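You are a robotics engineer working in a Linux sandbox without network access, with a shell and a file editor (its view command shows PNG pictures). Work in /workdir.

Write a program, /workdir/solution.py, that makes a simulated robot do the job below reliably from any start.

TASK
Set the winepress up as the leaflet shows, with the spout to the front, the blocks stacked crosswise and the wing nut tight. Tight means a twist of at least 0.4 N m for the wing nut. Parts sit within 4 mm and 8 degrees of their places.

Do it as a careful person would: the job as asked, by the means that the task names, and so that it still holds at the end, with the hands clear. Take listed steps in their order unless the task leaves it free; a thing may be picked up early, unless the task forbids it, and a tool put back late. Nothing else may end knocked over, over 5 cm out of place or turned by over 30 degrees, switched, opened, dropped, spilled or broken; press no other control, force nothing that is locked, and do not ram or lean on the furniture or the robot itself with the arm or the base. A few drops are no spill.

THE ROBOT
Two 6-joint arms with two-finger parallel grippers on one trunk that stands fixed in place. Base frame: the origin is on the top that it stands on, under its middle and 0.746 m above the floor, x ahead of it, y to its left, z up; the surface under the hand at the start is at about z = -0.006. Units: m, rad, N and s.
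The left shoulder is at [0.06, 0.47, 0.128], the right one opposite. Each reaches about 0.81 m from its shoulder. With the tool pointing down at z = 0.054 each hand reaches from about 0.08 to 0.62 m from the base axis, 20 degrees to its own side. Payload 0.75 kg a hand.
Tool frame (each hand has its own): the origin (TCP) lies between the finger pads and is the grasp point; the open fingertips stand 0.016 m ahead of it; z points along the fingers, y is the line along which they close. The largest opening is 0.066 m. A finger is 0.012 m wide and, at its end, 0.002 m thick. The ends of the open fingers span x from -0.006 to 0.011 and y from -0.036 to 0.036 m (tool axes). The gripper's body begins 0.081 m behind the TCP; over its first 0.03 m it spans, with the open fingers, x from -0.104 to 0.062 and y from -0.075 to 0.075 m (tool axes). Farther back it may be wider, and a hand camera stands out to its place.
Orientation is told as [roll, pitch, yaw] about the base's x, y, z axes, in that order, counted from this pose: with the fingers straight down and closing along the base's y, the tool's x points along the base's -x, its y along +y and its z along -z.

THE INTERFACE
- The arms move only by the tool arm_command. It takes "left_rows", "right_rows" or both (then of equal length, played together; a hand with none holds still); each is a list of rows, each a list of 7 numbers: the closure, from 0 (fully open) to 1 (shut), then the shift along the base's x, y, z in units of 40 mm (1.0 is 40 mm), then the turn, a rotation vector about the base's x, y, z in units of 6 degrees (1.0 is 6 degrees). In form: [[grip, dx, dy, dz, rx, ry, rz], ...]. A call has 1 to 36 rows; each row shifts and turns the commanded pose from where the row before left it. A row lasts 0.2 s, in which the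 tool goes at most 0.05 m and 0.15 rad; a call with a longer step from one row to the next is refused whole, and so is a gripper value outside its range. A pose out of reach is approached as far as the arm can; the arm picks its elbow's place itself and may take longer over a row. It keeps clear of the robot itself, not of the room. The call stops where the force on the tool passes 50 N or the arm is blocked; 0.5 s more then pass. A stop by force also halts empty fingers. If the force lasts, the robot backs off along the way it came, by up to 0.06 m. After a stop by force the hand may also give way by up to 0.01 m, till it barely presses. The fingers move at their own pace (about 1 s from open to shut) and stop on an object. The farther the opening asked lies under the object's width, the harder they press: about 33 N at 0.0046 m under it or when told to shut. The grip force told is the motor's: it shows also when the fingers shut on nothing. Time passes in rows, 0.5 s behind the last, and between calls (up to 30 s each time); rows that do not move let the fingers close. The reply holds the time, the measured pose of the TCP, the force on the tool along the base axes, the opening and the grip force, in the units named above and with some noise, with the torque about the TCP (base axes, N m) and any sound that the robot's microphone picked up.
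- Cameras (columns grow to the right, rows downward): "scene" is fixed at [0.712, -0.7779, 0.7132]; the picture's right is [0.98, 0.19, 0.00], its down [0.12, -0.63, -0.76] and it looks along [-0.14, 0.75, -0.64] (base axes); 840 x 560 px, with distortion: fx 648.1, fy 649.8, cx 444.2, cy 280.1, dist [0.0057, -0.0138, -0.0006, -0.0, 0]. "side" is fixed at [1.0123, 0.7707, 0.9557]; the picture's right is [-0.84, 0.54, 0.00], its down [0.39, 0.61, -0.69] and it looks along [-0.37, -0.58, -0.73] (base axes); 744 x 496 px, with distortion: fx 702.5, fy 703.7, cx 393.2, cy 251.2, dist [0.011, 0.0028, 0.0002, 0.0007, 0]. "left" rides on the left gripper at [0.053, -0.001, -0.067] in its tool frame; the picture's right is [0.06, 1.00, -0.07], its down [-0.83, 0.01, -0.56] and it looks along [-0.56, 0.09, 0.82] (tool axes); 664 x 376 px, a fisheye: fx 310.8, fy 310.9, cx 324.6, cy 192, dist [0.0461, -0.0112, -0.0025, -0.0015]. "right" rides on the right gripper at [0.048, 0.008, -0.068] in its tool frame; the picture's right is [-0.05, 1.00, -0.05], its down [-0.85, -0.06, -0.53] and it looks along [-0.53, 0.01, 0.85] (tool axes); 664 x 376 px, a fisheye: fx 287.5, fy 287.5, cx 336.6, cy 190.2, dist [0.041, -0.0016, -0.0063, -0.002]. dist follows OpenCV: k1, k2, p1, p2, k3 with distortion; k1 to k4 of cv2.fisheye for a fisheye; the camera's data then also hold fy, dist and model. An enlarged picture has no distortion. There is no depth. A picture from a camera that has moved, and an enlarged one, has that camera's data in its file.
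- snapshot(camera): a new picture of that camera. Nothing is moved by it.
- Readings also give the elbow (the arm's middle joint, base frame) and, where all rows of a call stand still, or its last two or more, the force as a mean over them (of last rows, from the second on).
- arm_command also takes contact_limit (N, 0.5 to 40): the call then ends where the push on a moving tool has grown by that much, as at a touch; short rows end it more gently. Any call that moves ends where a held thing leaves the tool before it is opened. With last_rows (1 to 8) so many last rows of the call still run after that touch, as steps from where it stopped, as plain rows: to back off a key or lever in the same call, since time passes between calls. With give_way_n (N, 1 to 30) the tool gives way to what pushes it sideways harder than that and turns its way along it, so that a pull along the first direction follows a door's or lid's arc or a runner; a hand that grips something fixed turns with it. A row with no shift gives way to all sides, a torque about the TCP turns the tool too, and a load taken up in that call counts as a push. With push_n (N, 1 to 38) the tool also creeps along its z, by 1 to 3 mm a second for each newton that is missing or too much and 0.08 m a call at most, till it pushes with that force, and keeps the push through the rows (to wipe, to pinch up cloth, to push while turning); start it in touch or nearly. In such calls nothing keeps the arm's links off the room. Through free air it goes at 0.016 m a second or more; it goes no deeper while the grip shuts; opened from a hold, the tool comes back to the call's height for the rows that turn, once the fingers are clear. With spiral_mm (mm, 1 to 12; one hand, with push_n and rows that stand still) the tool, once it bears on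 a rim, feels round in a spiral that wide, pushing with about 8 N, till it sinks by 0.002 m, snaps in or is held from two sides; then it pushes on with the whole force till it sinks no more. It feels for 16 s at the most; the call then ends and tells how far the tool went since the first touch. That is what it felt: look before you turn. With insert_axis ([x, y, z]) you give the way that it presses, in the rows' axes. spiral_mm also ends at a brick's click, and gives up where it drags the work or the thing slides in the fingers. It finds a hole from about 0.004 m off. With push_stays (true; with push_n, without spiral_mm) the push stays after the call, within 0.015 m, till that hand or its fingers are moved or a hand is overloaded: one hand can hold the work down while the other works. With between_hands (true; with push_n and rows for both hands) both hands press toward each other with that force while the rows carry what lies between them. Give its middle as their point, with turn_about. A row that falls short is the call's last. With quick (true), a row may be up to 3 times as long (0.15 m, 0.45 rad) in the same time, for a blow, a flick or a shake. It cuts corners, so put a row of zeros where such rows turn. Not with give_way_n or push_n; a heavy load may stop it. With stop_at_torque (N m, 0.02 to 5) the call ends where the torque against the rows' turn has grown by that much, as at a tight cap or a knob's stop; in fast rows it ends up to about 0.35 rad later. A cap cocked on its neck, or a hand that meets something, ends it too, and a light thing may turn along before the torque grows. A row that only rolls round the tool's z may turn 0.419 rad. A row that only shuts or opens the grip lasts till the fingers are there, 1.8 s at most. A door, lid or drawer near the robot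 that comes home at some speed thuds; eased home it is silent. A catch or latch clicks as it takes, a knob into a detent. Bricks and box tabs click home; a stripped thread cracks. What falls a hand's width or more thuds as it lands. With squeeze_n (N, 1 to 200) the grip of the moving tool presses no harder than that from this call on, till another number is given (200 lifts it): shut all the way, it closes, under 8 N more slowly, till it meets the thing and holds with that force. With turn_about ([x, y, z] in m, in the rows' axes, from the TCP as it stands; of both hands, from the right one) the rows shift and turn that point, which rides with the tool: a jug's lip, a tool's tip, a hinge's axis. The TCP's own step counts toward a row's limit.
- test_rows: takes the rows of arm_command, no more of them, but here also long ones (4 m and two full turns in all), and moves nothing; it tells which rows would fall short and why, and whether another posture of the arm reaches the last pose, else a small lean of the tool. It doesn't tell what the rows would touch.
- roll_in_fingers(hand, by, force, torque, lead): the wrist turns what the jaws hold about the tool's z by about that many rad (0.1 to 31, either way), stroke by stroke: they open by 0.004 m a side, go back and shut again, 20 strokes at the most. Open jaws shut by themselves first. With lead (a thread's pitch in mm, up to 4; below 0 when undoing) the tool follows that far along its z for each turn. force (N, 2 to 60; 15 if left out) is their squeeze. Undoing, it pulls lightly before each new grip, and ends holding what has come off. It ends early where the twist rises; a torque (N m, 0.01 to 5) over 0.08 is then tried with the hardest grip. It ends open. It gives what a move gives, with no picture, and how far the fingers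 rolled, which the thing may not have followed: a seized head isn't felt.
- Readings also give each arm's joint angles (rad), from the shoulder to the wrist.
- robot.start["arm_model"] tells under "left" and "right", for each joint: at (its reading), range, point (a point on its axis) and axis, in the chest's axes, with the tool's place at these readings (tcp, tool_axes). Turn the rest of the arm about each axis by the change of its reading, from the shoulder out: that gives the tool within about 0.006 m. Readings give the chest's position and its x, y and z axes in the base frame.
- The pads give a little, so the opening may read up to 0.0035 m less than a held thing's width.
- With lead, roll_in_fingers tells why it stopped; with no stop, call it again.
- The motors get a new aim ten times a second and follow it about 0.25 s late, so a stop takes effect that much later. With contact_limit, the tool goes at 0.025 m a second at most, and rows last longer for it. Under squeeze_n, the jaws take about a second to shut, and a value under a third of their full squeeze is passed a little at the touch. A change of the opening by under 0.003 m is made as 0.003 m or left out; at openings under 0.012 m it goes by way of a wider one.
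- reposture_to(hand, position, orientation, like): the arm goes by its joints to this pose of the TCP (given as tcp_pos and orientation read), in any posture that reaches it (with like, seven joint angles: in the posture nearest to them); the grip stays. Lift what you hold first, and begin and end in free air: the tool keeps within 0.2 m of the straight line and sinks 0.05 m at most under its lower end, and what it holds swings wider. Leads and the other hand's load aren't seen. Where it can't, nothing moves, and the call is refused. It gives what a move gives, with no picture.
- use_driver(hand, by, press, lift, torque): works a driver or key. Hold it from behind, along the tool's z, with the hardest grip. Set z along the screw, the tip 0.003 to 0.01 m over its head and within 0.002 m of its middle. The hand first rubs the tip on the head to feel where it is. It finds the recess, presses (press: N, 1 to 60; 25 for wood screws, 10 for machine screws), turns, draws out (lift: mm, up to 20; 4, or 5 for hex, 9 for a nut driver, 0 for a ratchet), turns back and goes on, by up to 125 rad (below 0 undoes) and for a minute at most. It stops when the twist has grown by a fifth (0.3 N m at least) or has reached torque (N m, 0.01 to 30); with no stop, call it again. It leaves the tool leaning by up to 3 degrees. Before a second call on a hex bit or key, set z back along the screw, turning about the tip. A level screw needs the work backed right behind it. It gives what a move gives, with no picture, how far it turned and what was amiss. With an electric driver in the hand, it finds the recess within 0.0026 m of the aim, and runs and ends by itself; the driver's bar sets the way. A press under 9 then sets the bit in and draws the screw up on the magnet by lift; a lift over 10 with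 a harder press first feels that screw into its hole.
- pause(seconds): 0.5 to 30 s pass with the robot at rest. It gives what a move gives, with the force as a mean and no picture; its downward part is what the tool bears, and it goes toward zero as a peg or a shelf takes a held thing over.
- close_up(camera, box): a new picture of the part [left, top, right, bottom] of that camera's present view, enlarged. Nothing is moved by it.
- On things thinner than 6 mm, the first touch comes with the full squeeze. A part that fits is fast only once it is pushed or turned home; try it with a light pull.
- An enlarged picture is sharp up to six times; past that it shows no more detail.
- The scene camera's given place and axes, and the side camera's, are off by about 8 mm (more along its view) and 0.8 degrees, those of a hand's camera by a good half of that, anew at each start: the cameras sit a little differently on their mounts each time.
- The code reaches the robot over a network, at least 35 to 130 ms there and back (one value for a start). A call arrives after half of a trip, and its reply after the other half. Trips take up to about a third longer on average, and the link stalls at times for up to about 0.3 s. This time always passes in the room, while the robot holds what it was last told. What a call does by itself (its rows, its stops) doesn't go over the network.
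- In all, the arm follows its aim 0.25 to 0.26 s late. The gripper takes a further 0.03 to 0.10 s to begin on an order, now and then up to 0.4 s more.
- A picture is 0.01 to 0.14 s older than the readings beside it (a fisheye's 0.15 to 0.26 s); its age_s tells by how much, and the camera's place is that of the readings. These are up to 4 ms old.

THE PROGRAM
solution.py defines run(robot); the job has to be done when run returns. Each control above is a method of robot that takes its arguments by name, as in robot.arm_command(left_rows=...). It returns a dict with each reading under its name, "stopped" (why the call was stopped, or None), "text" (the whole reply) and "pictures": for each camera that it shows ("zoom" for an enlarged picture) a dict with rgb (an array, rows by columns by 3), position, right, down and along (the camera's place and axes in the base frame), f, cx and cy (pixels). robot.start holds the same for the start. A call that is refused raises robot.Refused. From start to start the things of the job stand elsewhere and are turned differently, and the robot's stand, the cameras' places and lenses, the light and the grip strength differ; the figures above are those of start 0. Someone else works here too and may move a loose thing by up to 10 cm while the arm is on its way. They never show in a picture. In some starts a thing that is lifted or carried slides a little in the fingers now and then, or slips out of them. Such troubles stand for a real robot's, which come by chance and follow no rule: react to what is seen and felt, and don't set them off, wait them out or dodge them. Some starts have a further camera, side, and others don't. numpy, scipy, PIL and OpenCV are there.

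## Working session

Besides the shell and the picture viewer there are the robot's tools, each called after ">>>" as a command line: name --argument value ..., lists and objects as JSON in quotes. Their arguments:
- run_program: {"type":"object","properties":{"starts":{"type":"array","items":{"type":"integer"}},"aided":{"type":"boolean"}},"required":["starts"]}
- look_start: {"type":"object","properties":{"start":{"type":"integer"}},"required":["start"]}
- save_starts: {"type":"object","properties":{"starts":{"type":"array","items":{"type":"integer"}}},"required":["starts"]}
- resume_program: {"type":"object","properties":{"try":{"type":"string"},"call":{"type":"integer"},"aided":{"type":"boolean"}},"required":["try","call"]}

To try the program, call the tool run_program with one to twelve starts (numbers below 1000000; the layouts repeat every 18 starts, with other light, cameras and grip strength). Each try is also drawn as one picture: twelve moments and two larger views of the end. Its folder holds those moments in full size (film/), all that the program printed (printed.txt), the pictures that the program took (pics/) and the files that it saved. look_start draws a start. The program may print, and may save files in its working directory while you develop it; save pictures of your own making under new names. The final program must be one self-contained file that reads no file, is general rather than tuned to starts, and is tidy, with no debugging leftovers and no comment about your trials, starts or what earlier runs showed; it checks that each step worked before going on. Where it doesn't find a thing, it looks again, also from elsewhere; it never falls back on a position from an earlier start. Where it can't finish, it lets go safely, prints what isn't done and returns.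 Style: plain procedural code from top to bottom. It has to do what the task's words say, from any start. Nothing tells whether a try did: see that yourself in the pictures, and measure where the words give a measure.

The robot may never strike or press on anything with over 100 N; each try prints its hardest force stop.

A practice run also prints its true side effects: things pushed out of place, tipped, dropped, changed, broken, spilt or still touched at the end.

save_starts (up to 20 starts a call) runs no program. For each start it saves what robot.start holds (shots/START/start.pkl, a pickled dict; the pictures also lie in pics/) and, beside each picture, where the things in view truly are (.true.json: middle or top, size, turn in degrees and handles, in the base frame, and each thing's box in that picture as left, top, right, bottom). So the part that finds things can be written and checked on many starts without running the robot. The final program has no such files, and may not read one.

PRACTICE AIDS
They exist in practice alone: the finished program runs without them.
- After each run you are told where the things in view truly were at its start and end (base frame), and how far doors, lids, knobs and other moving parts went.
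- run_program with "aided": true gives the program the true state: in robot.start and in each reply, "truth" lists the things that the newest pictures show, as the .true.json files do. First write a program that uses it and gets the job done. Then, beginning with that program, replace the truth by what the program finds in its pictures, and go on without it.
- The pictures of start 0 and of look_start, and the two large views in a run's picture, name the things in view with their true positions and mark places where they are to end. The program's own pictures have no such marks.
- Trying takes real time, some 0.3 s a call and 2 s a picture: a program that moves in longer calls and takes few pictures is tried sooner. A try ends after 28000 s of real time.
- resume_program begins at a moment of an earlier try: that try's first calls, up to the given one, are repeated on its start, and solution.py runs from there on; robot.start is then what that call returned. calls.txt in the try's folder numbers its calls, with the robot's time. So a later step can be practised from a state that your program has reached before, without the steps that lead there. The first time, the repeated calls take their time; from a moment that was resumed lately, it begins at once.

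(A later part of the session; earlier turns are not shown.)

```bash
cd /workdir && export OMP_NUM_THREADS=1 OPENBLAS_NUM_THREADS=1 && sed -n 1,135p src/b_shapes.py | cut -c1-190; grep -n -A14 "^def agreement" src/c_vision.py | cut -c1-190; sed -n 5,40p dev/off.py | cut -c1-220
```

```text
def half_moon():
    rim, notch = np.arccos(1.2 / 47.9), np.arccos(1.2 / 7.9)
    outline = np.r_[swept((47.9, 0), np.linspace(-rim, rim, 25)), swept((7.9, 0), np.linspace(notch, -notch, 7))]
    return shape(prism(outline[:, :2], 0.5, 9.9), box(18.3, 31.9, -32.5, 32.5, 9.9, 29.7))


def finger(side):
    """A shut finger in the tool's axes. Only the edges of its tapered end are fitted."""
    sections = []
    for x0, x1, outer, z in ((-1.5, 8.3, 1.67, 16.15), (-17.7, 17, 21.4, -28), (-21, 21, 25, -36),
                             (-24, 31, 26.5, -41), (-26, 34, 26.5, -50), (-20, 26, 26.5, -58), (-18, 24, 26.5, -72)):
        inner = 0.102 * (16.15 - z)
        sections.append([(x0, side * inner, z), (x1, side * inner, z), (x1, side * outer, z), (x0, side * outer, z)])
    pieces = [loft(low, high) for low, high in zip(sections, sections[1:])]
    return shape(*[(edges[edges[:, 0, 2] > -26], faces) for edges, faces in pieces], size=(3, 3, 3))


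LEGS = np.array([90, 210, 330])
LEG = [(50, 15.6), (83.5, 1.3), (96.4, 1.3), (96.4, 3.3), (89.2, 15.8), (56, 31.3)]
WING = [(14, 4.7), (42.3, 12.8), (44.4, 16.8), (44.4, 30.1), (40.5, 33.5), (29.9, 33.5), (14, 20.6)]
SHAPES = {
    "stand": shape(lathe([(0, 25), (59.3, 25), (59.3, 33.3), (5.8, 33.3), (5.8, 210), (3.5, 214.2), (0, 214.2)]),
                   *[fin(LEG, 17, degrees) for degrees in LEGS]),
    "pan": shape(lathe([(72.4, 4), (72.4, 1.8), (75.1, 1.8), (77.8, 23.9), (75.2, 23.9)], gap=0.122),
                 lathe([(6.8, 1.8), (73.4, 1.8), (73.4, 4), (11.9, 4), (11.9, 24), (9.7, 28.2), (6.8, 28.2)]),
                 box(-11.6, -9.1, -103.5, -76, 1.8, 16), box(9.1, 11.6, -103.5, -76, 1.8, 16), box(-9.1, 9.1, -103.5, -74, 1.8, 4)),
    "basket": shape(lathe([(13.2, 0), (51.6, 0), (53.2, 74.9), (49.7, 74.9), (49.7, 57), (13.2, 57)]),
                    box(52, 74.7, -6.1, 6.1, 54.8, 73.2), box(-74.7, -52, -6.1, 6.1, 54.8, 73.2)),
    "moon": half_moon(),
    "block": shape(box(-43.6, 43.6, -9.7, 9.7, 0.4, 19.5)),
    "plate": shape(lathe([(6.7, 0), (39.8, 0), (39.8, 4.5), (37.9, 6.9), (14, 6.9), (14, 22.8), (6.7, 22.8)])),
    "nut": shape(lathe([(5.9, 0.5), (14.7, 0.5), (14.7, 22.2), (5.9, 22.2)]), fin(WING, 9.3, 0), fin(WING, 9.3, 180)),
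    "board": shape(box(-405, 405, -154, 154, -11.5, 0), size=(1, 2, 3), grain=0.01),
    "leaflet": shape(fin([(-96.5, 3.5), (-95.3, 2.8), (54.3, 263.3), (53.1, 264)], 420.5, 90), size=(3, 3, 3), grain=0.005),
    "finger-": finger(-1),
    "finger+": finger(1),
}
MOONS = ("moon 1", "moon 2")
BLOCKS = ("block 1", "block 2", "block 3", "block 4")
LOOSE_FITS = MOONS + BLOCKS
PARTS = ("pan", "basket", *LOOSE_FITS, "plate", "nut")
THINGS = ("board", "leaflet", "stand", *PARTS)
MASS = {"pan": 0.14, "basket": 0.6, "moon": 0.04, "block": 0.02, "plate": 0.2, "nut": 0.1, "stand": 0.0}
SPINDLE_TOP = 0.2145
BOARD_SIZE = np.array([0.81, 0.308])


def kind(name):
    return name.split()[0]


# ---------------------------------------------------------------- the arms

SHOULDER = {"left": np.array([0.06, 0.47, 0.128]), "right": np.array([0.06, -0.47, 0.128])}
UPPER_ARM, FOREARM, HAND_LENGTH = np.array([0.05955, 0, 0.3]), 0.3, 0.19974
FINGERS_DOWN = about(Y, np.pi)
JOINT_SIGNS = {"left": np.array([-1, 1, 1, -1, 1, -1]), "right": np.ones(6)}


def links(hand, joints):
    """Poses of the upper arm, the forearm and the tool."""
    q = np.moveaxis(joints, -1, 0)
    upper = frame(SHOULDER[hand]) @ about(Z, q[0]) @ about(Y, q[1])
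    fore = upper @ frame(UPPER_ARM) @ about(Y, q[2] - np.pi / 2)
    wrist = fore @ frame(X * FOREARM) @ about(X, q[3]) @ about(Y, q[4]) @ about(X, q[5])
    return upper, fore, wrist @ frame(X * HAND_LENGTH) @ about(Y, np.pi / 2)


def posture(hand, pose):
    """Joint angles for a tool pose, elbow up; not a number where the pose is out of reach."""
    wrist = pose[..., :3, 3] - HAND_LENGTH * pose[..., :3, 2] - SHOULDER[hand]
    reach, upper = norm(wrist), norm(UPPER_ARM)
    reach = np.where((reach > 0.1) & (reach < upper + FOREARM), reach, np.nan)
    rise = np.arcsin(wrist[..., 2] / reach)
    waist = np.arctan2(wrist[..., 1], wrist[..., 0])
    lean = np.arccos((upper ** 2 + reach ** 2 - FOREARM ** 2) / (2 * upper * reach))
    slope = np.arccos((FOREARM ** 2 + reach ** 2 - upper ** 2) / (2 * FOREARM * reach)) - rise
    shoulder = np.arctan2(UPPER_ARM[2], UPPER_ARM[0]) - rise - lean
    rest = about(Y, -slope) @ about(Z, -waist) @ pose @ about(Y, -np.pi / 2)
    return np.stack([waist, shoulder, np.pi / 2 + slope - shoulder, np.arctan2(rest[..., 1, 0], -rest[..., 2, 0]),
                     np.arccos(np.clip(rest[..., 0, 0], -1, 1)), np.arctan2(rest[..., 0, 1], rest[..., 0, 2])], -1)


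def jacobian(hand, joints):
    tool = links(hand, joints)[2]
    return np.stack([difference(moved, tool) for moved in links(hand, joints + 1e-6 * np.eye(6))[2]], 1) / 1e-6


def pointing(azimuth, tilt):
    """The tool's turn with the fingers tilted from straight down toward an azimuth and closing level."""
    return about(Z, azimuth) @ about(Y, -np.asarray(tilt)) @ FINGERS_DOWN


def bearing(hand, place):
    return np.arctan2(place[1] - SHOULDER[hand][1], place[0] - SHOULDER[hand][0])


# ---------------------------------------------------------------- what is believed

ENTRIES = (*THINGS, "scene", "side", "size", *[f"{what} {hand}" for hand in HANDS for what in ("camera", "joints", "base", "sway")])
SWAY = np.array([0.002] * 3 + [0.009] * 3)
SLID = np.array([1, 1, 0, 0, 0, 15])
state = {}


class Trouble(Exception):
    """A step that did not work out."""


def entry(name):
    return slice(6 * ENTRIES.index(name), 6 * ENTRIES.index(name) + 6)


def reading(hand, what):
    return np.array(state["reply"][f"{hand}_{what}"])


def read_pose(hand):
    return frame(reading(hand, "tcp_pos"), Rotation.from_euler("xyz", reading(hand, "orientation")).as_matrix()) @ FINGERS_DOWN


def read_joints(hand):
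    """The joint readings, refined by the pose reading, which has more digits. They are kept with the reply."""
    if hand not in state["reply"]:
        coarse, fine = np.delete(reading(hand, "joint angles"), 2) * JOINT_SIGNS[hand], posture(hand, read_pose(hand))
        state["reply"][hand] = fine if np.abs(fine - coarse).max() < 0.02 else coarse
    return state["reply"][hand]


def camera_pose(picture):
    axes = np.array([picture["right"], picture["down"], picture["along"]]).T
    return frame(picture["position"], Rotation.from_matrix(axes).as_matrix())


def begin(robot):
215:def agreement(view, name, pose, spread):
216-    """How much of a thing's visible edges would lie within about so many metres of the picture's, if it had this pose."""
217-    believed, state["belief"] = state["belief"], {**state["belief"], name: pose}
218-    points, along, weights, _ = visible_edges(view, [name])
219-    state["belief"] = believed
220-    if len(points) == 0:
221-        return 0.0
222-    return nearest_edges(view, *edge_pixels(view, points, along), spread * view["f"] / norm(points))[1] @ weights / (weights.sum() + 4)
223-
224-
225-def covariance_root(view, names):
226-    """Columns that span the doubt about how these things lie relative to the camera."""
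227-    rows = [influence(name) - influence(eye(view["camera"])) for name in names]
228-    rows = np.vstack(rows + [np.eye(len(state["doubt"]))[entry("size")]])
229-    sizes, axes = np.linalg.eigh(rows @ state["doubt"] @ rows.T)
def start_of(n):
    st=pickle.load(open(f'/workdir/shots/{n}/start.pkl','rb')); T=[]
    for f in glob.glob(f'/workdir/shots/{n}/pics/*.true.json'):
        for t in json.load(open(f))['things']:
            if not any(t['centre']==u['centre'] for u in T): T.append(t)
    begin(types.SimpleNamespace(start=st)); return (st,*true_poses(T))
def fmt(m): return ' '.join(f"{k.replace(' ','')}:{v:.2f}" for k,v in m.items())
def restore(run,name):
    d=glob.glob(f'/workdir/runs/{run}')[0]; name=f'p{name:04d}' if isinstance(name,int) else name
    st=pickle.load(open(d+'/start.pkl','rb')); begin(types.SimpleNamespace(start=st)); D=pickle.load(open(f'{d}/{name}.pkl','rb')); state.update(D['state']); state['truth']=D['truth']
    if 'view' in D: return prepared(dict(D['view'],rgb=cv2.imread(f'{d}/{name}.png')[...,::-1].copy()),D['view']['camera'])
def drives(run):
    f=open(f'/workdir/runs/{run}/drives.pkl','rb'); L=[]
    while True:
        try: L.append(pickle.load(f))
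        except EOFError: return L
def rows(run):
    f=open(f'/workdir/runs/{run}/rows.pkl','rb'); L=[]
    while True:
        try: L.append(pickle.load(f))
        except EOFError: return L
```

```bash
cd /workdir && export OMP_NUM_THREADS=1 OPENBLAS_NUM_THREADS=1 && cat > tmp/spout.py <<'EOF'
exec(open('dev/off.py').read())
run='054_start111'
cs=sorted(int(f[-8:-4]) for f in glob.glob(f'runs/{run}/p0*.pkl'))
first=[c for c in cs if c<=11]
V=[]
for c in first:
    v=restore(run,c); v['reply']=state['reply']; V.append(v)
print(first,[v['camera'] for v in V])
_bt=best_turned
def best_turned(name,pose,views,margin=0.):
    r=_bt(name,pose,views,margin)
    if name=='pan':
        print('pan at',pose[:3,3]*1e3,'tilt %.1f'%np.degrees(np.arccos(pose[2,2])),'from %.0f to %.0f'%(heading(pose)/DEG,heading(r)/DEG))
        for v in views:
            note(v['reply']); a=np.arange(0,360,6); s=np.array([agreement(v,name,pose@about(Z,x*DEG-heading(pose)),.002) for x in a])
            if s.max()>0: print('   ',v['camera'],'best',a[s.argmax()],'%.3f median %.3f at124 %.3f at272 %.3f'%(s.max(),np.median(s),s[20:23].max(),s[44:47].max()))
    return r
_tr=trial
def trial(n,p,v):
    r=_tr(n,p,v)
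    if n=='pan' and r[0]: print('trial %.3f'%r[0],r[1][:3,3]*1e3,'%.0f'%(heading(r[1])/DEG))
    return r
for k in ('plate','block','nut','moon'): pass
find_things([v for v in V if v['camera']!='scene'],[v for v in V if v['camera']=='scene'])
EOF
timeout 550 python3 tmp/spout.py 2>&1 | head -70; python3 mont.py tmp/a.png 3 0.9 runs/054_start111/p0006.png runs/054_start111/p0008.png runs/054_start111/p0009.png runs/054_start111/p0051.png runs/054_start111/p0054.png runs/054_start111/p0060.png
```

```text
[2, 4, 6, 8, 9, 10, 11] ['left', 'left', 'right', 'right', 'scene', 'scene', 'scene']
trial 0.653 [ 388.6  -278.92    9.14] 119
pan at [ 388.6  -278.92    9.14] tilt 0.3 from 119 to 125
    scene best 120 0.753 median 0.708 at124 0.753 at272 0.712
    scene best 330 0.812 median 0.761 at124 0.734 at272 0.779
trial 0.700 [ 388.83 -279.03    9.44] 124
trial 0.578 [ 389.9  -279.99   12.08] 144
pan at [ 389.9  -279.99   12.08] tilt 0.2 from 144 to 42
    scene best 120 0.743 median 0.691 at124 0.743 at272 0.697
    scene best 12 0.808 median 0.750 at124 0.715 at272 0.786
trial 0.685 [ 389.51 -279.74   10.76] 42
trial 0.614 [ 386.51 -276.25    8.24] 123
pan at [ 386.51 -276.25    8.24] tilt 0.4 from 123 to -87
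    left best 6 0.606 median 0.574 at124 0.556 at272 0.597
    right best 264 0.740 median 0.655 at124 0.697 at272 0.740
    right best 312 0.692 median 0.609 at124 0.656 at272 0.685
    scene best 120 0.758 median 0.710 at124 0.758 at272 0.721
    scene best 42 0.821 median 0.758 at124 0.739 at272 0.785
trial 0.612 [ 386.59 -276.31    8.25] -88
trial 0.527 [ 387.   -276.69    8.99] 143
pan at [ 387.   -276.69    8.99] tilt 0.3 from 143 to -73
    left best 6 0.616 median 0.580 at124 0.571 at272 0.596
    right best 270 0.750 median 0.664 at124 0.680 at272 0.750
    right best 288 0.704 median 0.616 at124 0.662 at272 0.690
    scene best 126 0.765 median 0.714 at124 0.765 at272 0.723
    scene best 48 0.815 median 0.766 at124 0.750 at272 0.793
trial 0.606 [ 386.63 -276.36    8.4 ] -73
trial 0.540 [ 386.69 -277.24    8.87] 133
pan at [ 386.69 -277.24    8.87] tilt 0.6 from 133 to -77
    left best 336 0.570 median 0.542 at124 0.552 at272 0.564
    right best 240 0.740 median 0.658 at124 0.698 at272 0.734
    right best 222 0.732 median 0.642 at124 0.699 at272 0.723
    scene best 120 0.745 median 0.693 at124 0.745 at272 0.707
    scene best 288 0.787 median 0.735 at124 0.711 at272 0.760
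trial 0.612 [ 386.63 -276.28    8.22] -77
trial 0.600 [ 386.71 -276.53    8.57] 123
pan at [ 386.71 -276.53    8.57] tilt 0.8 from 123 to -75
    left best 6 0.620 median 0.587 at124 0.585 at272 0.606
    right best 252 0.748 median 0.663 at124 0.703 at272 0.748
    right best 282 0.710 median 0.623 at124 0.646 at272 0.704
    scene best 126 0.774 median 0.716 at124 0.774 at272 0.727
    scene best 36 0.816 median 0.776 at124 0.762 at272 0.799
trial 0.620 [ 386.56 -276.31    8.23] -76
```

View /workdir/tmp/a.png

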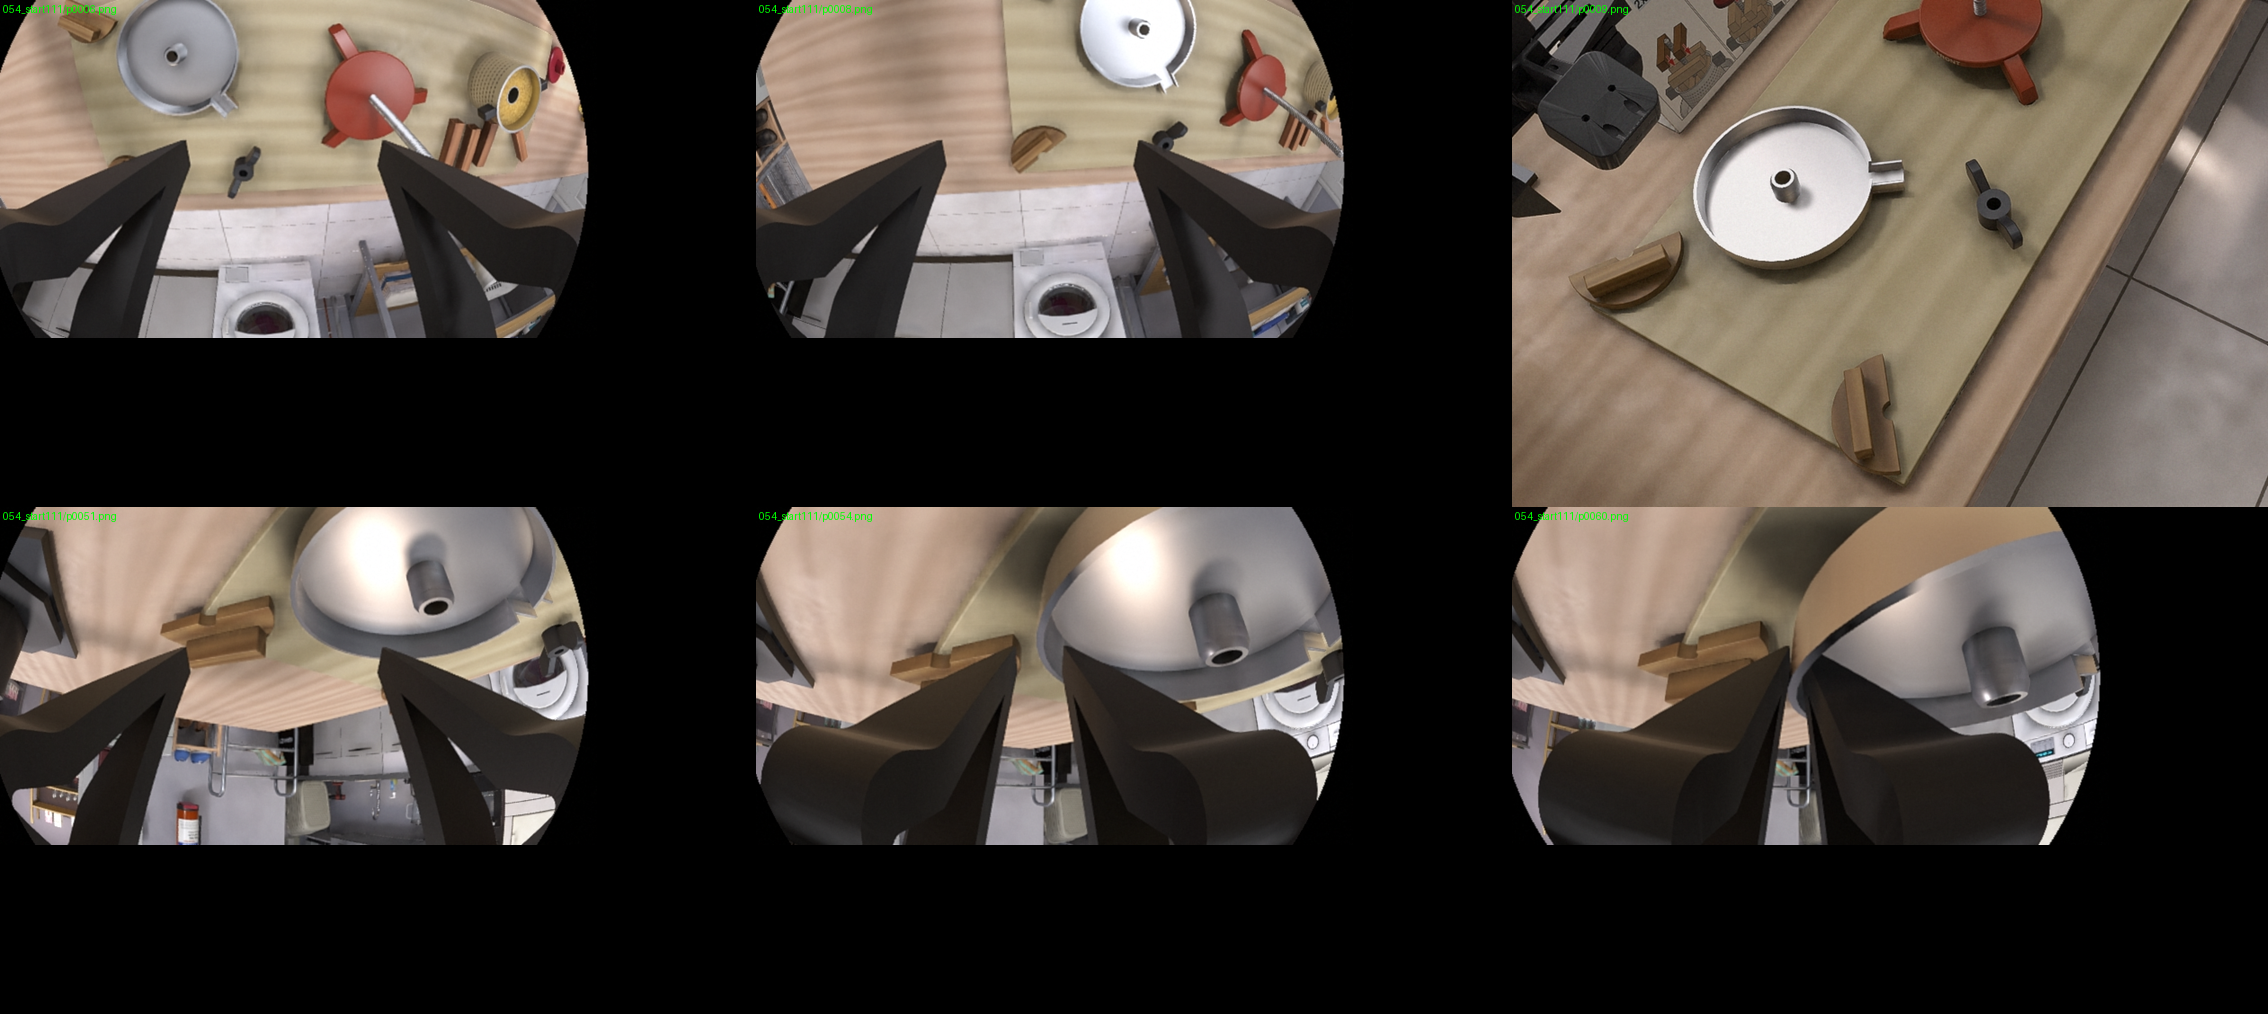

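```bash
cd /workdir && export OMP_NUM_THREADS=1 OPENBLAS_NUM_THREADS=1 && grep -n "agreement(\|best_turned(\|check_turn(" src/*.py | cut -c1-150; cat > tmp/spout2.py <<'EOF'
src=open('dev/off.py').read().replace("os.system('python3 /workdir/build.py')","")
exec(src)
def curve(view,name,pose):
    out=[]
    for a in np.arange(0,SEARCHES[name][0],SEARCHES[name][1]/2):
        believed, state["belief"] = state["belief"], {**state["belief"], name: pose@about(Z,a*DEG)}
        points, along, weights, _ = visible_edges(view, [name]); state["belief"] = believed
        out.append((nearest_edges(view, *edge_pixels(view, points, along), .002 * view["f"] / norm(points))[1] @ weights, weights.sum()) if len(points) else (0,0))
    return np.array(out)
res=[]
runs=sorted(d[5:] for d in glob.glob('runs/0[45]*') if os.path.exists(d+'/step_pan.pkl') and os.path.exists(d+'/p0002.pkl'))[int(sys.argv[1])::2]
def views(run,cs):
    V=[];TT=[]
    for c in cs:
        v=restore(run,c); v['reply']=state['reply']; V.append(v); TT+=[t for t in state['truth'] or [] if not any(t['name']==u['name'] for u in TT)]
    return V,TT
for run in runs:
    cs=sorted(int(f[-8:-4]) for f in glob.glob(f'runs/{run}/p0*.pkl'))
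    cases=[('survey',cs[:7],cs[7],('stand','pan','basket'))]
    seen={}
    for l in open(f'runs/{run}/log.txt'):
        w=l.split()
        if len(w)>3 and w[2]=='TURN' and w[3]!='stand':
            c=int(w[0][1:]); seen[w[3]]=seen.get(w[3],0)+1
            if c in cs and c!=cs[-1] and seen[w[3]] in (1,4,9): cases.append((f'n{seen[w[3]]}',[x for x in cs if c-2<=x<=c],cs[cs.index(c)+1],(w[3],)))
    for tag,vs,nxt,names in cases:
        V,TT=views(run,vs)
        if not any(t['name']=='winepress stand' for t in TT): continue
        T=true_poses(TT)[0]; restore(run,nxt)
        for n in names:
            if n not in T or not known([n]): continue
            d=wrapped(heading(T[n][0])-heading(place(n)),SEARCHES[n][0]*DEG)
            pose=place(n)@about(Z,d*(abs(d)>.1)); C=[]
            for v in V: note(v['reply']); C.append(curve(v,n,pose))
            res.append((run,tag,n,np.array(C)))
    pickle.dump(res,open(f'tmp/curves{sys.argv[1]}.pkl','wb'))
print(len(runs),len(res))
EOF
(timeout 560 python3 tmp/spout2.py 0 & timeout 560 python3 tmp/spout2.py 1; wait)
```

```text
src/c_vision.py:215:def agreement(view, name, pose, spread):
src/g_search.py:88:def best_turned(name, pose, views, margin=0.0):
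src/g_search.py:94:        scores = np.array([agreement(view, name, turned, 0.002) for turned in poses])
src/g_search.py:111:                match, fitted = trial(missing[0], best_turned(what, fitted, views) if what in ("stand", "basket", "pan") else fitt
src/g_skills.py:61:def check_turn(name, views):
src/g_skills.py:63:    pose = best_turned(name, place(name), views, 0.035)
src/g_skills.py:379:        check_turn(part, views)
src/g_skills.py:394:    check_turn("basket" if "basket" in stack() else "pan", views)
src/h_nut.py:213:    check_turn("nut", views_of("nut", hand, other(hand), "scene"))
src/z_run.py:69:        check_turn("stand", views)
20 154
20 157
```

```bash
cd /workdir && cat > tmp/spout3.py <<'EOF'
import pickle,numpy as np
R=pickle.load(open('tmp/curves0.pkl','rb'))+pickle.load(open('tmp/curves1.pkl','rb'))
def score(C,b):
    m,w=C[...,0],C[...,1]; mean=m/(w+4); wt=np.median(mean,1)[:,None]
    if b is None: s=mean
    elif b>0: s=(m-b*w)/(np.median(w,1)[:,None]+4)
    else: s=(m+b*wt*w)/(np.median(w,1)[:,None]+4)
    return (s*wt).sum(0)/wt.sum()
for grp in (('survey','pan'),('survey','basket'),('survey','stand'),('n','pan'),('n','basket'),('n','nut')):
    rs=[r for r in R if r[1].startswith(grp[0]) and r[2]==grp[1]]; print(grp,len(rs))
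    for b in (None,.2,.3,.4,-.3,-.5,-.7):
        M=[]
        for r in rs:
            s=score(r[3],b); M.append(max(s[0],s[1],s[-1])-s[4:-3].max())
        M=np.array(M); print('   ',b,np.sort(M)[:6].round(3),'median %.3f'%np.median(M),rs[M.argmin()][:2])
EOF
python3 tmp/spout3.py
```

```text
('survey', 'pan') 40
    None [0.    0.003 0.007 0.014 0.015 0.024] median 0.037 ('054_start111', 'survey')
    0.2 [-0.09  -0.078 -0.031 -0.031 -0.016 -0.004] median 0.046 ('047_start1848', 'survey')
    0.3 [-0.067 -0.052 -0.023 -0.022 -0.006 -0.001] median 0.043 ('047_start1848', 'survey')
    0.4 [-0.044 -0.027 -0.015 -0.012  0.001  0.004] median 0.040 ('047_start1848', 'survey')
    -0.3 [-0.088 -0.08  -0.034 -0.028 -0.016 -0.006] median 0.047 ('047_start1848', 'survey')
    -0.5 [-0.061 -0.05  -0.024 -0.013 -0.004 -0.002] median 0.042 ('047_start1848', 'survey')
    -0.7 [-0.031 -0.019 -0.015 -0.004  0.001  0.007] median 0.038 ('047_start1848', 'survey')
('survey', 'basket') 40
    None [0.049 0.051 0.051 0.053 0.054 0.055] median 0.066 ('046_start1803', 'survey')
    0.2 [-0.058 -0.025 -0.018 -0.016  0.002  0.014] median 0.066 ('046_start1805', 'survey')
    0.3 [-0.033 -0.006 -0.003  0.003  0.01   0.014] median 0.066 ('046_start1805', 'survey')
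    0.4 [-0.008  0.009  0.014  0.014  0.018  0.023] median 0.068 ('046_start1805', 'survey')
    -0.3 [-0.054 -0.023 -0.02  -0.013  0.004  0.014] median 0.065 ('046_start1805', 'survey')
    -0.5 [-0.018  0.004  0.006  0.007  0.014  0.018] median 0.067 ('046_start1805', 'survey')
    -0.7 [0.018 0.025 0.031 0.031 0.031 0.033] median 0.069 ('046_start1805', 'survey')
('survey', 'stand') 40
    None [0.172 0.181 0.186 0.186 0.193 0.195] median 0.215 ('054_start118', 'survey')
    0.2 [0.121 0.125 0.136 0.143 0.144 0.151] median 0.216 ('054_start117', 'survey')
    0.3 [0.132 0.139 0.147 0.151 0.157 0.163] median 0.217 ('054_start117', 'survey')
    0.4 [0.141 0.152 0.156 0.158 0.17  0.175] median 0.218 ('054_start117', 'survey')
    -0.3 [0.121 0.129 0.138 0.143 0.146 0.154] median 0.213 ('053_start107', 'survey')
    -0.5 [0.147 0.15  0.154 0.158 0.159 0.172] median 0.215 ('053_start107', 'survey')
    -0.7 [0.165 0.166 0.167 0.169 0.175 0.189] median 0.216 ('054_start117', 'survey')
('n', 'pan') 42
    None [0.013 0.02  0.022 0.025 0.028 0.029] median 0.038 ('053_start110', 'n1')
    0.2 [-0.025 -0.023 -0.016 -0.008 -0.001 -0.   ] median 0.058 ('046_start1803', 'n1')
    0.3 [-0.016 -0.014 -0.001  0.001  0.005  0.006] median 0.056 ('053_start110', 'n1')
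    0.4 [-0.009 -0.003  0.009  0.012  0.012  0.013] median 0.052 ('053_start110', 'n1')
    -0.3 [-0.023 -0.022 -0.015 -0.006 -0.     0.001] median 0.058 ('046_start1803', 'n1')
    -0.5 [-0.013 -0.007  0.005  0.006  0.009  0.01 ] median 0.054 ('053_start110', 'n1')
    -0.7 [-0.003  0.009  0.017  0.018  0.018  0.023] median 0.049 ('053_start110', 'n1')
('n', 'basket') 113
    None [0.025 0.032 0.037 0.04  0.04  0.048] median 0.071 ('054_start112', 'n9')
    0.2 [-0.117 -0.101 -0.073 -0.07  -0.028 -0.024] median 0.068 ('046_start1923', 'n1')
    0.3 [-0.087 -0.078 -0.054 -0.016 -0.005 -0.004] median 0.070 ('046_start1923', 'n1')
    0.4 [-0.056 -0.055 -0.018  0.011  0.015  0.021] median 0.071 ('046_start1923', 'n1')
    -0.3 [-0.11  -0.109 -0.095 -0.074 -0.031 -0.028] median 0.069 ('050_start105', 'n9')
    -0.5 [-0.065 -0.063 -0.06  -0.049 -0.004  0.   ] median 0.071 ('050_start105', 'n9')
    -0.7 [-0.024 -0.017 -0.013  0.001  0.02   0.027] median 0.071 ('043_start73', 'n1')
('n', 'nut') 36
    None [-0.013 -0.006  0.226  0.239  0.244  0.247] median 0.274 ('043_start91', 'n1')
    0.2 [-0.016 -0.007  0.232  0.235  0.238  0.24 ] median 0.269 ('043_start91', 'n1')
    0.3 [-0.022 -0.01   0.232  0.239  0.243  0.247] median 0.271 ('043_start91', 'n1')
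    0.4 [-0.03  -0.013  0.228  0.237  0.238  0.243] median 0.271 ('043_start91', 'n1')
    -0.3 [-0.014 -0.002  0.222  0.231  0.233  0.236] median 0.263 ('043_start91', 'n1')
    -0.5 [-0.013 -0.003  0.231  0.236  0.236  0.24 ] median 0.268 ('043_start91', 'n1')
    -0.7 [-0.013 -0.004  0.234  0.237  0.241  0.247] median 0.270 ('043_start91', 'n1')
```

```bash
cd /workdir && export OMP_NUM_THREADS=1 OPENBLAS_NUM_THREADS=1 && python3 - <<'EOF'
s=open('tmp/spout2.py').read()
s=s.replace('''; state["belief"] = believed
''','''; state["belief"] = believed
        if len(points): weights=weights*(norm(apply(inverse(pose)@place(eye(view["camera"])),points)[:,:2])>scale()*{"stand": .061, "basket": .055, "pan": .079, "nut": .016}[name])
''')
open('tmp/spout2.py','w').write(s)
EOF
(timeout 560 python3 tmp/spout2.py 0 & timeout 560 python3 tmp/spout2.py 1; wait); cat > tmp/spout3.py <<'EOF'
import pickle,numpy as np
R=pickle.load(open('tmp/curves0.pkl','rb'))+pickle.load(open('tmp/curves1.pkl','rb'))
def score(C,b):
    m,w=C[...,0].sum(0),C[...,1].sum(0)
    if b[0]=='mean': return (m+b[1]*b[2]*w.max())/(w+b[2]*w.max()+1)
    if b[0]=='sum': return (m-b[1]*w)/(w.max()+1)
    if b[0]=='each':
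        m,w=C[...,0],C[...,1]; top=w.max(1)[:,None]
        return ((m+b[1]*b[2]*top)/(w+b[2]*top+1)).sum(0)/(top>1).sum()
for grp in (('survey','pan'),('survey','basket'),('survey','stand'),('n','pan'),('n','basket'),('n','nut')):
    rs=[r for r in R if r[1].startswith(grp[0]) and r[2]==grp[1]]; print(grp,len(rs),'w',np.percentile([r[3][...,1].sum(0).max() for r in rs],[0,50,100]).round())
    for b in (('mean',0,.3),('mean',.25,.3),('sum',.2),('sum',.3),('each',0,.3),('each',.25,.3)):
        M=[]
        for r in rs:
            s=score(r[3],b); M.append(max(s[0],s[1],s[-1])-s[4:-3].max())
        M=np.array(M); print('   ',b,np.sort(M)[:6].round(3),'median %.3f'%np.median(M),rs[M.argmin()][:2])
EOF
python3 tmp/spout3.py
```

```text
20 154
20 157
('survey', 'pan') 40 w [ 94. 128. 191.]
    ('mean', 0, 0.3) [0.197 0.235 0.246 0.249 0.254 0.254] median 0.355 ('054_start120', 'survey')
    ('mean', 0.25, 0.3) [0.23  0.242 0.257 0.258 0.26  0.282] median 0.342 ('054_start120', 'survey')
    ('sum', 0.2) [0.151 0.158 0.187 0.196 0.205 0.212] median 0.342 ('054_start120', 'survey')
    ('sum', 0.3) [0.129 0.154 0.173 0.175 0.192 0.194] median 0.307 ('054_start120', 'survey')
    ('each', 0, 0.3) [0.133 0.147 0.168 0.177 0.181 0.189] median 0.284 ('054_start120', 'survey')
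    ('each', 0.25, 0.3) [0.165 0.175 0.189 0.189 0.195 0.195] median 0.260 ('054_start120', 'survey')
('survey', 'basket') 40 w [108. 149. 208.]
    ('mean', 0, 0.3) [0.338 0.341 0.346 0.348 0.349 0.354] median 0.402 ('047_start1804', 'survey')
    ('mean', 0.25, 0.3) [0.35  0.351 0.352 0.352 0.352 0.353] median 0.395 ('047_start1804', 'survey')
    ('sum', 0.2) [0.345 0.356 0.358 0.362 0.38  0.382] median 0.456 ('047_start1804', 'survey')
    ('sum', 0.3) [0.365 0.365 0.372 0.375 0.381 0.381] median 0.449 ('054_start126', 'survey')
    ('each', 0, 0.3) [0.281 0.3   0.302 0.31  0.311 0.32 ] median 0.368 ('047_start65', 'survey')
    ('each', 0.25, 0.3) [0.269 0.314 0.315 0.317 0.324 0.325] median 0.364 ('047_start65', 'survey')
('survey', 'stand') 40 w [350. 403. 482.]
    ('mean', 0, 0.3) [0.453 0.484 0.488 0.488 0.49  0.491] median 0.521 ('050_start108', 'survey')
    ('mean', 0.25, 0.3) [0.451 0.485 0.486 0.491 0.492 0.493] median 0.519 ('050_start108', 'survey')
    ('sum', 0.2) [0.499 0.528 0.547 0.55  0.551 0.552] median 0.636 ('050_start108', 'survey')
    ('sum', 0.3) [0.493 0.524 0.544 0.544 0.549 0.556] median 0.623 ('050_start108', 'survey')
    ('each', 0, 0.3) [0.423 0.45  0.454 0.457 0.458 0.458] median 0.492 ('050_start108', 'survey')
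    ('each', 0.25, 0.3) [0.425 0.442 0.454 0.457 0.458 0.458] median 0.482 ('050_start108', 'survey')
('n', 'pan') 42 w [60. 72. 83.]
    ('mean', 0, 0.3) [0.049 0.216 0.28  0.285 0.291 0.297] median 0.352 ('047_start68', 'n1')
    ('mean', 0.25, 0.3) [0.146 0.214 0.265 0.276 0.286 0.288] median 0.351 ('047_start68', 'n1')
    ('sum', 0.2) [0.037 0.152 0.221 0.224 0.271 0.277] median 0.357 ('047_start68', 'n1')
    ('sum', 0.3) [0.095 0.15  0.208 0.245 0.261 0.271] median 0.336 ('047_start68', 'n1')
    ('each', 0, 0.3) [0.029 0.109 0.173 0.187 0.204 0.207] median 0.303 ('047_start68', 'n1')
    ('each', 0.25, 0.3) [0.116 0.14  0.201 0.206 0.211 0.224] median 0.292 ('047_start68', 'n1')
('n', 'basket') 113 w [ 45.  89. 118.]
    ('mean', 0, 0.3) [0.172 0.177 0.196 0.204 0.215 0.22 ] median 0.335 ('050_start102', 'n4')
    ('mean', 0.25, 0.3) [0.175 0.206 0.21  0.213 0.229 0.23 ] median 0.335 ('050_start102', 'n4')
    ('sum', 0.2) [0.114 0.118 0.118 0.123 0.162 0.163] median 0.349 ('054_start114', 'n9')
    ('sum', 0.3) [0.11  0.121 0.125 0.128 0.158 0.165] median 0.344 ('054_start114', 'n9')
    ('each', 0, 0.3) [0.093 0.104 0.114 0.135 0.151 0.153] median 0.292 ('050_start105', 'n9')
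    ('each', 0.25, 0.3) [0.137 0.144 0.151 0.155 0.159 0.185] median 0.294 ('050_start100', 'n9')
('n', 'nut') 36 w [239. 363. 370.]
    ('mean', 0, 0.3) [-0.024 -0.006  0.297  0.318  0.323  0.325] median 0.349 ('043_start91', 'n1')
    ('mean', 0.25, 0.3) [-0.023 -0.007  0.293  0.314  0.322  0.326] median 0.344 ('043_start91', 'n1')
    ('sum', 0.2) [-0.027 -0.009  0.33   0.352  0.354  0.367] median 0.419 ('043_start91', 'n1')
    ('sum', 0.3) [-0.026 -0.012  0.332  0.356  0.358  0.365] median 0.408 ('043_start91', 'n1')
    ('each', 0, 0.3) [-0.023 -0.009  0.292  0.308  0.31   0.312] median 0.343 ('043_start91', 'n1')
    ('each', 0.25, 0.3) [-0.023 -0.01   0.288  0.308  0.31   0.314] median 0.341 ('043_start91', 'n1')
```

```bash
cd /workdir && export OMP_NUM_THREADS=1 OPENBLAS_NUM_THREADS=1 && python3 - <<'EOF'
exec(open('dev/ed.py').read())
redef('agreement','''
def agreement(view, name, pose):
    """Of the edges that stand out from a round thing with this pose: how many would lie on the picture's, and how many would show."""
    believed, state["belief"] = state["belief"], {**state["belief"], name: pose}
    points, along, weights, _ = visible_edges(view, [name])
    state["belief"] = believed
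    if len(points) == 0:
        return 0.0, 0.0
    weights = weights * (norm(apply(inverse(pose) @ place(eye(view["camera"])), points)[:, :2]) > ROUND_RADIUS[name] * scale())
    return nearest_edges(view, *edge_pixels(view, points, along), 0.002 * view["f"] / norm(points))[1] @ weights, weights.sum()
''')
sub('SPINDLE_TOP = 0.2145\n','ROUND_RADIUS = {"stand": 0.061, "basket": 0.055, "pan": 0.079, "nut": 0.016}\nSPINDLE_TOP = 0.2145\n')
redef('best_turned','''
def best_turned(name, pose, views, margin=0.0):
    """The turn of a round thing at which its legs, handles, wings or spout agree best. It has to beat the given one by a margin.

    A turn at which they would hardly show counts as a middling match.
    """
    period, stride, _ = SEARCHES[name]
    poses = pose @ about(Z, wrapped(np.arange(0, period, stride / 2), period) * DEG)
    totals = np.zeros((len(poses), 2))
    for view in views:
        note(view["reply"])
        totals += [agreement(view, name, turned) for turned in poses]
    agreeing, showing = (totals + np.array([0.25, 1]) * (0.3 * totals.max() + 1)).T
    return poses[(agreeing / showing + margin * (np.arange(len(poses)) == 0)).argmax()]
''')
sub('best_turned(name, place(name), views, 0.035)','best_turned(name, place(name), views, 0.12)')
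redef('let_fall','''
def way_down(name):
    """How far a part is over whatever is below it. The spindle does not stop it."""
    foot = apply(place("stand"), skin("stand")[norm(skin("stand")[:, :2]) > 0.008])
    tree, way = cKDTree(np.vstack([obstacles(name, "stand").data, foot])), 0.0
    while clearance(apply(raised(place(name), -way), skin(name)), tree, 0.003).min() > 0.0015:
        way += 0.0015
    return way


def let_fall(name):
    """Supposes that a part which has left the fingers lies on whatever was below it."""
    hand_over(name, None)
    state["belief"][name] = raised(place(name), -way_down(name))
    loosen([name], JUMP, middle_of(name))
''')
redef('eased','''
def tilted_out(hand, pose):
    """A pose tilted away from the shoulder by each of a few small angles. That brings the wrist nearer."""
    return nudged(pose, EASINGS[:, None] * np.r_[0, 0, 0, unit(np.cross(pose[:3, 3] - SHOULDER[hand], Z))])


def too_heavy(hand, pose):
    """Whether at this tool pose the shoulder may be too weak to lift the held part. It can still hold it and lower it."""
    return overload(joints_for(hand, pose), 1.1 * state["mass"][kind(held(hand))]) > 0


def eased(hand, pose):
    """The pose tilted outward by a few degrees if that keeps the elbow from stretching, or lets the shoulder go on downward only."""
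    poses, wanted = tilted_out(hand, pose), 6 * DEG * too_heavy(hand, pose)
    return poses[(strain(joints_for(hand, poses), 0.2) + 25 * np.abs(EASINGS - wanted)).argmin()]
''')
sub('BERTH = 0.03\n','BERTH = 0.03\nEASINGS = np.arange(0, 10.1, 0.5) * DEG\n')
redef('placing','''
def placing(hand, pose):
    """The tool's pose that gives the held part this pose, unless the part has slid so far that the arm has no room there.

    Where the shoulder may not be able to lift the basket, the basket is tilted a little instead.
    """
    target = holding(hand, pose)
    if held(hand) == "basket" and too_heavy(hand, target):
        targets = holding(hand, tilted_out(hand, pose))
        target = targets[(joints_for(hand, targets)[:, 1] > read_joints(hand)[1] - 0.002).argmax()]
    joints = joints_for(hand, np.array([target, backed_off(target)]))
    check_reach(hand, np.isfinite(joints))
    if crowding(hand, joints, reading(hand, "finger_gap"), obstacles(held(hand))).max() > 10:
        raise Trouble(f"the {kind(held(hand))} has slid too far in the fingers")
    return target
''')
EOF
grep -n -A12 "^def shape" src/a_geometry.py | cut -c1-170; f=runs/054_start113/log.txt; n=$(grep -n "out of the left" $f | head -1 | cut -d: -f1); sed -n "$((n-16)),$((n+14))p" $f | cut -c1-200 | sed 's/f[-+]\(righ\|left\):[0-9]* //g; s/\(block[1-4]\|moon[12]\|nut\|plate\):[0-9]* //g'
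```

```text
141:def shape(*pieces, size=(0, 0, 0), grain=0.002):
142-    """Edges to fit, faces that hide and skin points to keep clear of. size tells which factors scale its axes."""
143-    edges = np.concatenate([piece[0] for piece in pieces])
144-    faces = np.concatenate([piece[1] for piece in pieces]) / 1000
145-    areas = norm(np.cross(faces[:, 1] - faces[:, 0], faces[:, 2] - faces[:, 0])) / 2
146-    random = np.random.default_rng(0)
147-    chosen = random.choice(faces, int(areas.sum() / grain ** 2), p=areas / areas.sum())
148-    skin = np.einsum("ni,nij->nj", random.dirichlet((1, 1, 1), len(chosen)), chosen)
149-    return {"points": edges[:, 0] / 1000, "along": edges[:, 1], "face_a": edges[:, 2], "face_b": edges[:, 3],
150-            "sharp": (edges[:, 2] * edges[:, 3]).sum(1) < 0.8, "faces": faces, "skin": skin, "size": list(size)}
151-
152-
c100 t222   glide left [ 0.8  0.7  0.6 -0.4 -0.2  0.1]
c101 t223   shut left 0.0042
c102 t226   glide left [-0.8 -2.8  6.2 -1.7 -0.2  0.3]
c102 t226  mass 0.638
c103 t226   look left basket:69 | basket true [215.1  76.   27.6] y-56 t5 err [-0.1  1.8 -0.5] y-1 t5
c103 t226 PLAN 0.0 left basket goal
c103 t226  put_on
c105 t238   travel left [ 3.4 -1.4 -5.1  0.4  2.5 -0.1]
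c108 t238   look left basket:25 | basket true [-15.7  -1.9 220.6] y175 t17 err [14.4  0.5  6. ] y5 t2
c108 t238   look right stand:71 pan:62 basket:15 | basket true [-15.7  -1.9 220.6] y175 t17 err [13.9  0.5  6.1] y5 t2
c108 t238   look scene stand:89 pan:89 basket:14 | basket true [-15.7  -1.9 220.6] y175 t17 err [14.4 -0.1  5.5] y5 t2
c108 t238 JUMP basket [-12.   -6.9  21.3   1.4 -14.6  -8.7]
c108 t238   look left basket:60 | basket true [-15.7  -1.9 220.6] y175 t17 err [-0.   0.4  0.2] y10 t17
c108 t238   look right stand:71 pan:62 basket:48 | basket true [-15.7  -1.9 220.6] y175 t17 err [-0.6  0.2  0.2] y10 t17
c108 t238   look scene stand:89 pan:89 basket:62 | basket true [-15.7  -1.9 220.6] y175 t17 err [-0.4 -0.3 -0.4] y9 t17
c108 t238  line_up
c108 t238 PRINT Mishap: out of the left arm's reach.
c108 t238 RECOVER
c108 t238 SURVEY missing [] s 0.971/0.970 [-2. -6. -1.] front -1 basket [ 1.  0. -0.] y9 wall 1046
c111 t238   look left basket:57 | basket true [-15.7  -1.9 220.6] y175 t17 err [-0.4 -0.3 -0.4] y9 t17
c111 t238   look right stand:68 pan:68 basket:50 | basket true [-15.7  -1.9 220.6] y175 t17 err [-0.4 -0.3 -0.3] y10 t17
c111 t238   look scene stand:69 pan:69 basket:60 | basket true [-15.7  -1.9 220.6] y175 t17 err [-0.4 -0.3 -0.3] y9 t17
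c111 t238 TURN pan 0.0
c111 t238 MISPLACED [] pa(1,-1 y0) ba(-16,-2 y175)
c111 t238 STEP basket
c111 t238 PLAN 5.6 left basket [427.2 155.9   7.4]
c111 t238  put_down
c112 t251   travel left [-0.2 -0.3 -0.5  0.   0.2  0.8]
c114 t251   look left basket:59 stand:65 pan:61 | basket true [154.3  23.1  19.6] y-130 t0 err [ 0.4  1.7 -0.2] y10 t0
c114 t251   look scene stand:85 pan:85 basket:70 | basket true [154.3  23.1  19.6] y-130 t0 err [ 0.   1.1 -0.6] y9 t0
c115 t254   glide left [-1.8  2.2 -5.   0.4  0.4  0.1]
```

```bash
cd /workdir && export OMP_NUM_THREADS=1 OPENBLAS_NUM_THREADS=1 && python3 - <<'EOF'
exec(open('dev/ed.py').read())
redef('agreement','''
def agreement(view, name, pose):
    """Of the edges that stand out from a round thing with this pose: how many would lie on the picture's, and how many would show."""
    believed, state["belief"] = state["belief"], {**state["belief"], name: pose}
    (points, along, weights, _), back = visible_edges(view, [name]), inverse(place(name)) @ place(eye(view["camera"]))
    state["belief"] = believed
    if len(points) == 0:
        return 0.0, 0.0
    weights = weights * (norm(apply(back, points)[:, :2]) > ROUND_RADIUS[name] * scale())
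    return nearest_edges(view, *edge_pixels(view, points, along), 0.002 * view["f"] / norm(points))[1] @ weights, weights.sum()
''')
redef('check_turn','')
redef('sees','''
def check_turn(name, views):
    """Sets the belief right if a round thing is turned otherwise than it says."""
    pose = best_turned(name, state["belief"][name], views, 0.12)
    if norm(difference(pose, state["belief"][name])) > 0.01:
        state["belief"][name] = pose
        loosen([name], [0.001, 0.001, 0, 0, 0, 0.1])
        follow([name], views)


def sees(name, hand, *further, jump=JUMP):
    """Whether any of these cameras shows a thing about where it is believed."""
    views = views_of(name, hand, *further, radius=0.1 + 3 * jump[0])
    shows = follow([name], views, jump * (1 if carrier(name) else FLAT)).get(name, 0) >= GOOD_MATCH
    if shows and name in ("pan", "basket") and len(views) > 2:
        check_turn(name, views)
    return shows
''')
sub('''def carry(hand, pose):
    """Brings the held part to a pose. One that is on the spindle is drawn straight off it first."""
    rise = hover_height(held(hand), inverse(place("stand")) @ place(held(hand)))
    if norm(difference(place(held(hand)), place("stand"))[:2]) < 0.008 and rise > 0:
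        glide(hand, raised(tool(hand), rise), 0.006)
''','''def way_off(name):
    """How far a part has to rise to come off the spindle."""
    pose = inverse(place("stand")) @ place(name)
    return max(hover_height(name, pose), 0) if norm(pose[:2, 3]) < 0.008 else 0


def carry(hand, pose):
    """Brings the held part to a pose. One that is on the spindle is drawn straight off it first."""
    if way_off(held(hand)):
        glide(hand, raised(tool(hand), way_off(held(hand))), 0.006)
''')
redef('recover','''
def set_down(hand):
    """Lowers the held part to whatever is below it, and lets go."""
    glide(hand, raised(tool(hand), -way_down(held(hand))), 0.005)
    let_go(hand)


def adopt(name, hand):
    """Leaves a part be that has gone down the spindle to its place by itself."""
    for slot in vacant(name) if name == next(filter(vacant, SEAT), None) else ():
        for goal in [goal for goal in slot if sits_well(name, goal)][:1]:
            review(name, hand, name, goal)


def recover():
    """After a mishap: shuns the last grip, frees the hands, and finds what is no longer where it was."""
    state["tried"] += state["tried"][-1:]
    for hand in HANDS:
        name = held(hand)
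        if name and not holds(hand, name):
            let_fall(name)
        elif name and way_off(name) > 0.015 and too_heavy(hand, tool(hand)):
            set_down(hand)
        elif name:
            continue
        if state["closure"][hand] == 1:
            open_to(hand, reading(hand, "finger_gap") + 0.012)
        if least_room(hand, read_joints(hand)[None], FULL_OPENING, obstacles())[0] < 0.006:
            back_off(hand)
        if name and sees(name, hand, other(hand), "scene"):
            adopt(name, hand)
        elif name:
            del state["belief"][name]
    survey()
    if state["seats"] and "nut" not in stack():
        unseat(misplaced())
''')
redef('withdraw','''
def withdraw():
    """Puts away what is still in a hand, or failing that sets it straight down, and parks both hands."""
    for hand in filter(held, HANDS):
        try:
            move_aside(held(hand), place("stand")[:3, 3])
        except Trouble:
            for holder in filter(held, HANDS):
                set_down(holder)
    for hand in HANDS if known(["stand"]) else ():
        stand_by(hand, [tool(other(hand))])
''')
EOF
cat > tmp/drops.py <<'EOF'
import glob,re
for f in sorted(glob.glob('runs/0[2345]*/log.txt')):
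    L=open(f).read().split('\n'); cur=None; t0=0; k=0
    for i,l in enumerate(L):
        m=re.search(r't(\d+) PICK (\w+)',l)
        if m: cur=m[2]; k+=1
        if ' shut ' in l: t0=int(l.split()[1][1:])
        if ('STOPPED' in l and 'left the tool' in l) or 'slipped out' in l:
            tr=next((re.search(r'true (\[.*?\]) y-?\d+ t(\d+)',x) for x in L[i:i+12] if re.search(r'true (\[.*?\]) y-?\d+ t(\d+)',x)),None)
            print(f[5:-8].ljust(14),cur,'pick',k,'dt',int(l.split()[1][1:])-t0,re.findall(r'row \d+',l),tr and (tr[1],tr[2]))
EOF
python3 tmp/drops.py
```

```text
024_start30    basket pick 9 dt 0 ['row 6'] ('[-157.   -80.6   -0.3]', '0')
030_start55    nut pick 17 dt 0 ['row 3'] ('[-162.1 -136.5   -0. ]', '0')
030_start55    nut pick 18 dt 8 ['row 14'] ('[  0.4   0.8 187. ]', '0')
030_start56    nut pick 20 dt 3 ['row 17'] ('[  0.6   0.7 187.8]', '0')
030_start58    nut pick 15 dt 14 ['row 8'] ('[  0.2   0.2 192.9]', '0')
038_start63    pan pick 1 dt 2 ['row 6'] ('[-214.4   12.6    0.4]', '0')
038_start67    basket pick 3 dt 2 ['row 6'] ('[-77.3 163.1   0.3]', '0')
046_start1805  plate pick 13 dt 0 ['row 7'] ('[370.   68.6   0.8]', '0')
046_start1923  pan pick 1 dt 2 ['row 8'] ('[-151.4   26.2   -0.1]', '0')
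047_start1819  plate pick 21 dt 2 ['row 5'] ('[214.7 -17.9   0.2]', '0')
050_start100   moon pick 5 dt 0 ['row 8'] ('[-270.6   12.6   -0.3]', '0')
050_start102   block pick 9 dt 2 ['row 6'] ('[-236.8    5.5   -0.1]', '0')
050_start102   block pick 13 dt 2 ['row 9'] ('[-365.   -29.9   -0.1]', '0')
050_start102   nut pick 17 dt 2 ['row 7'] ('[ 47.5 192.5  -0.7]', '0')
050_start105   basket pick 3 dt 3 ['row 7'] ('[130.5  21.5  -0. ]', '0')
050_start106   block pick 8 dt 0 ['row 8'] ('[201.8  86.7  -0.1]', '0')
050_start106   block pick 9 dt 2 ['row 9'] ('[195.1 116.   -0.1]', '90')
054_start111   pan pick 2 dt 0 ['row 8'] ('[ 0.9  0.  33. ]', '0')
054_start117   pan pick 1 dt 0 ['row 8'] ('[-222.    29.9    0.4]', '0')
054_start89    nut pick 14 dt 2 ['row 7'] ('[174.6 202.9  -2.4]', '90')
```

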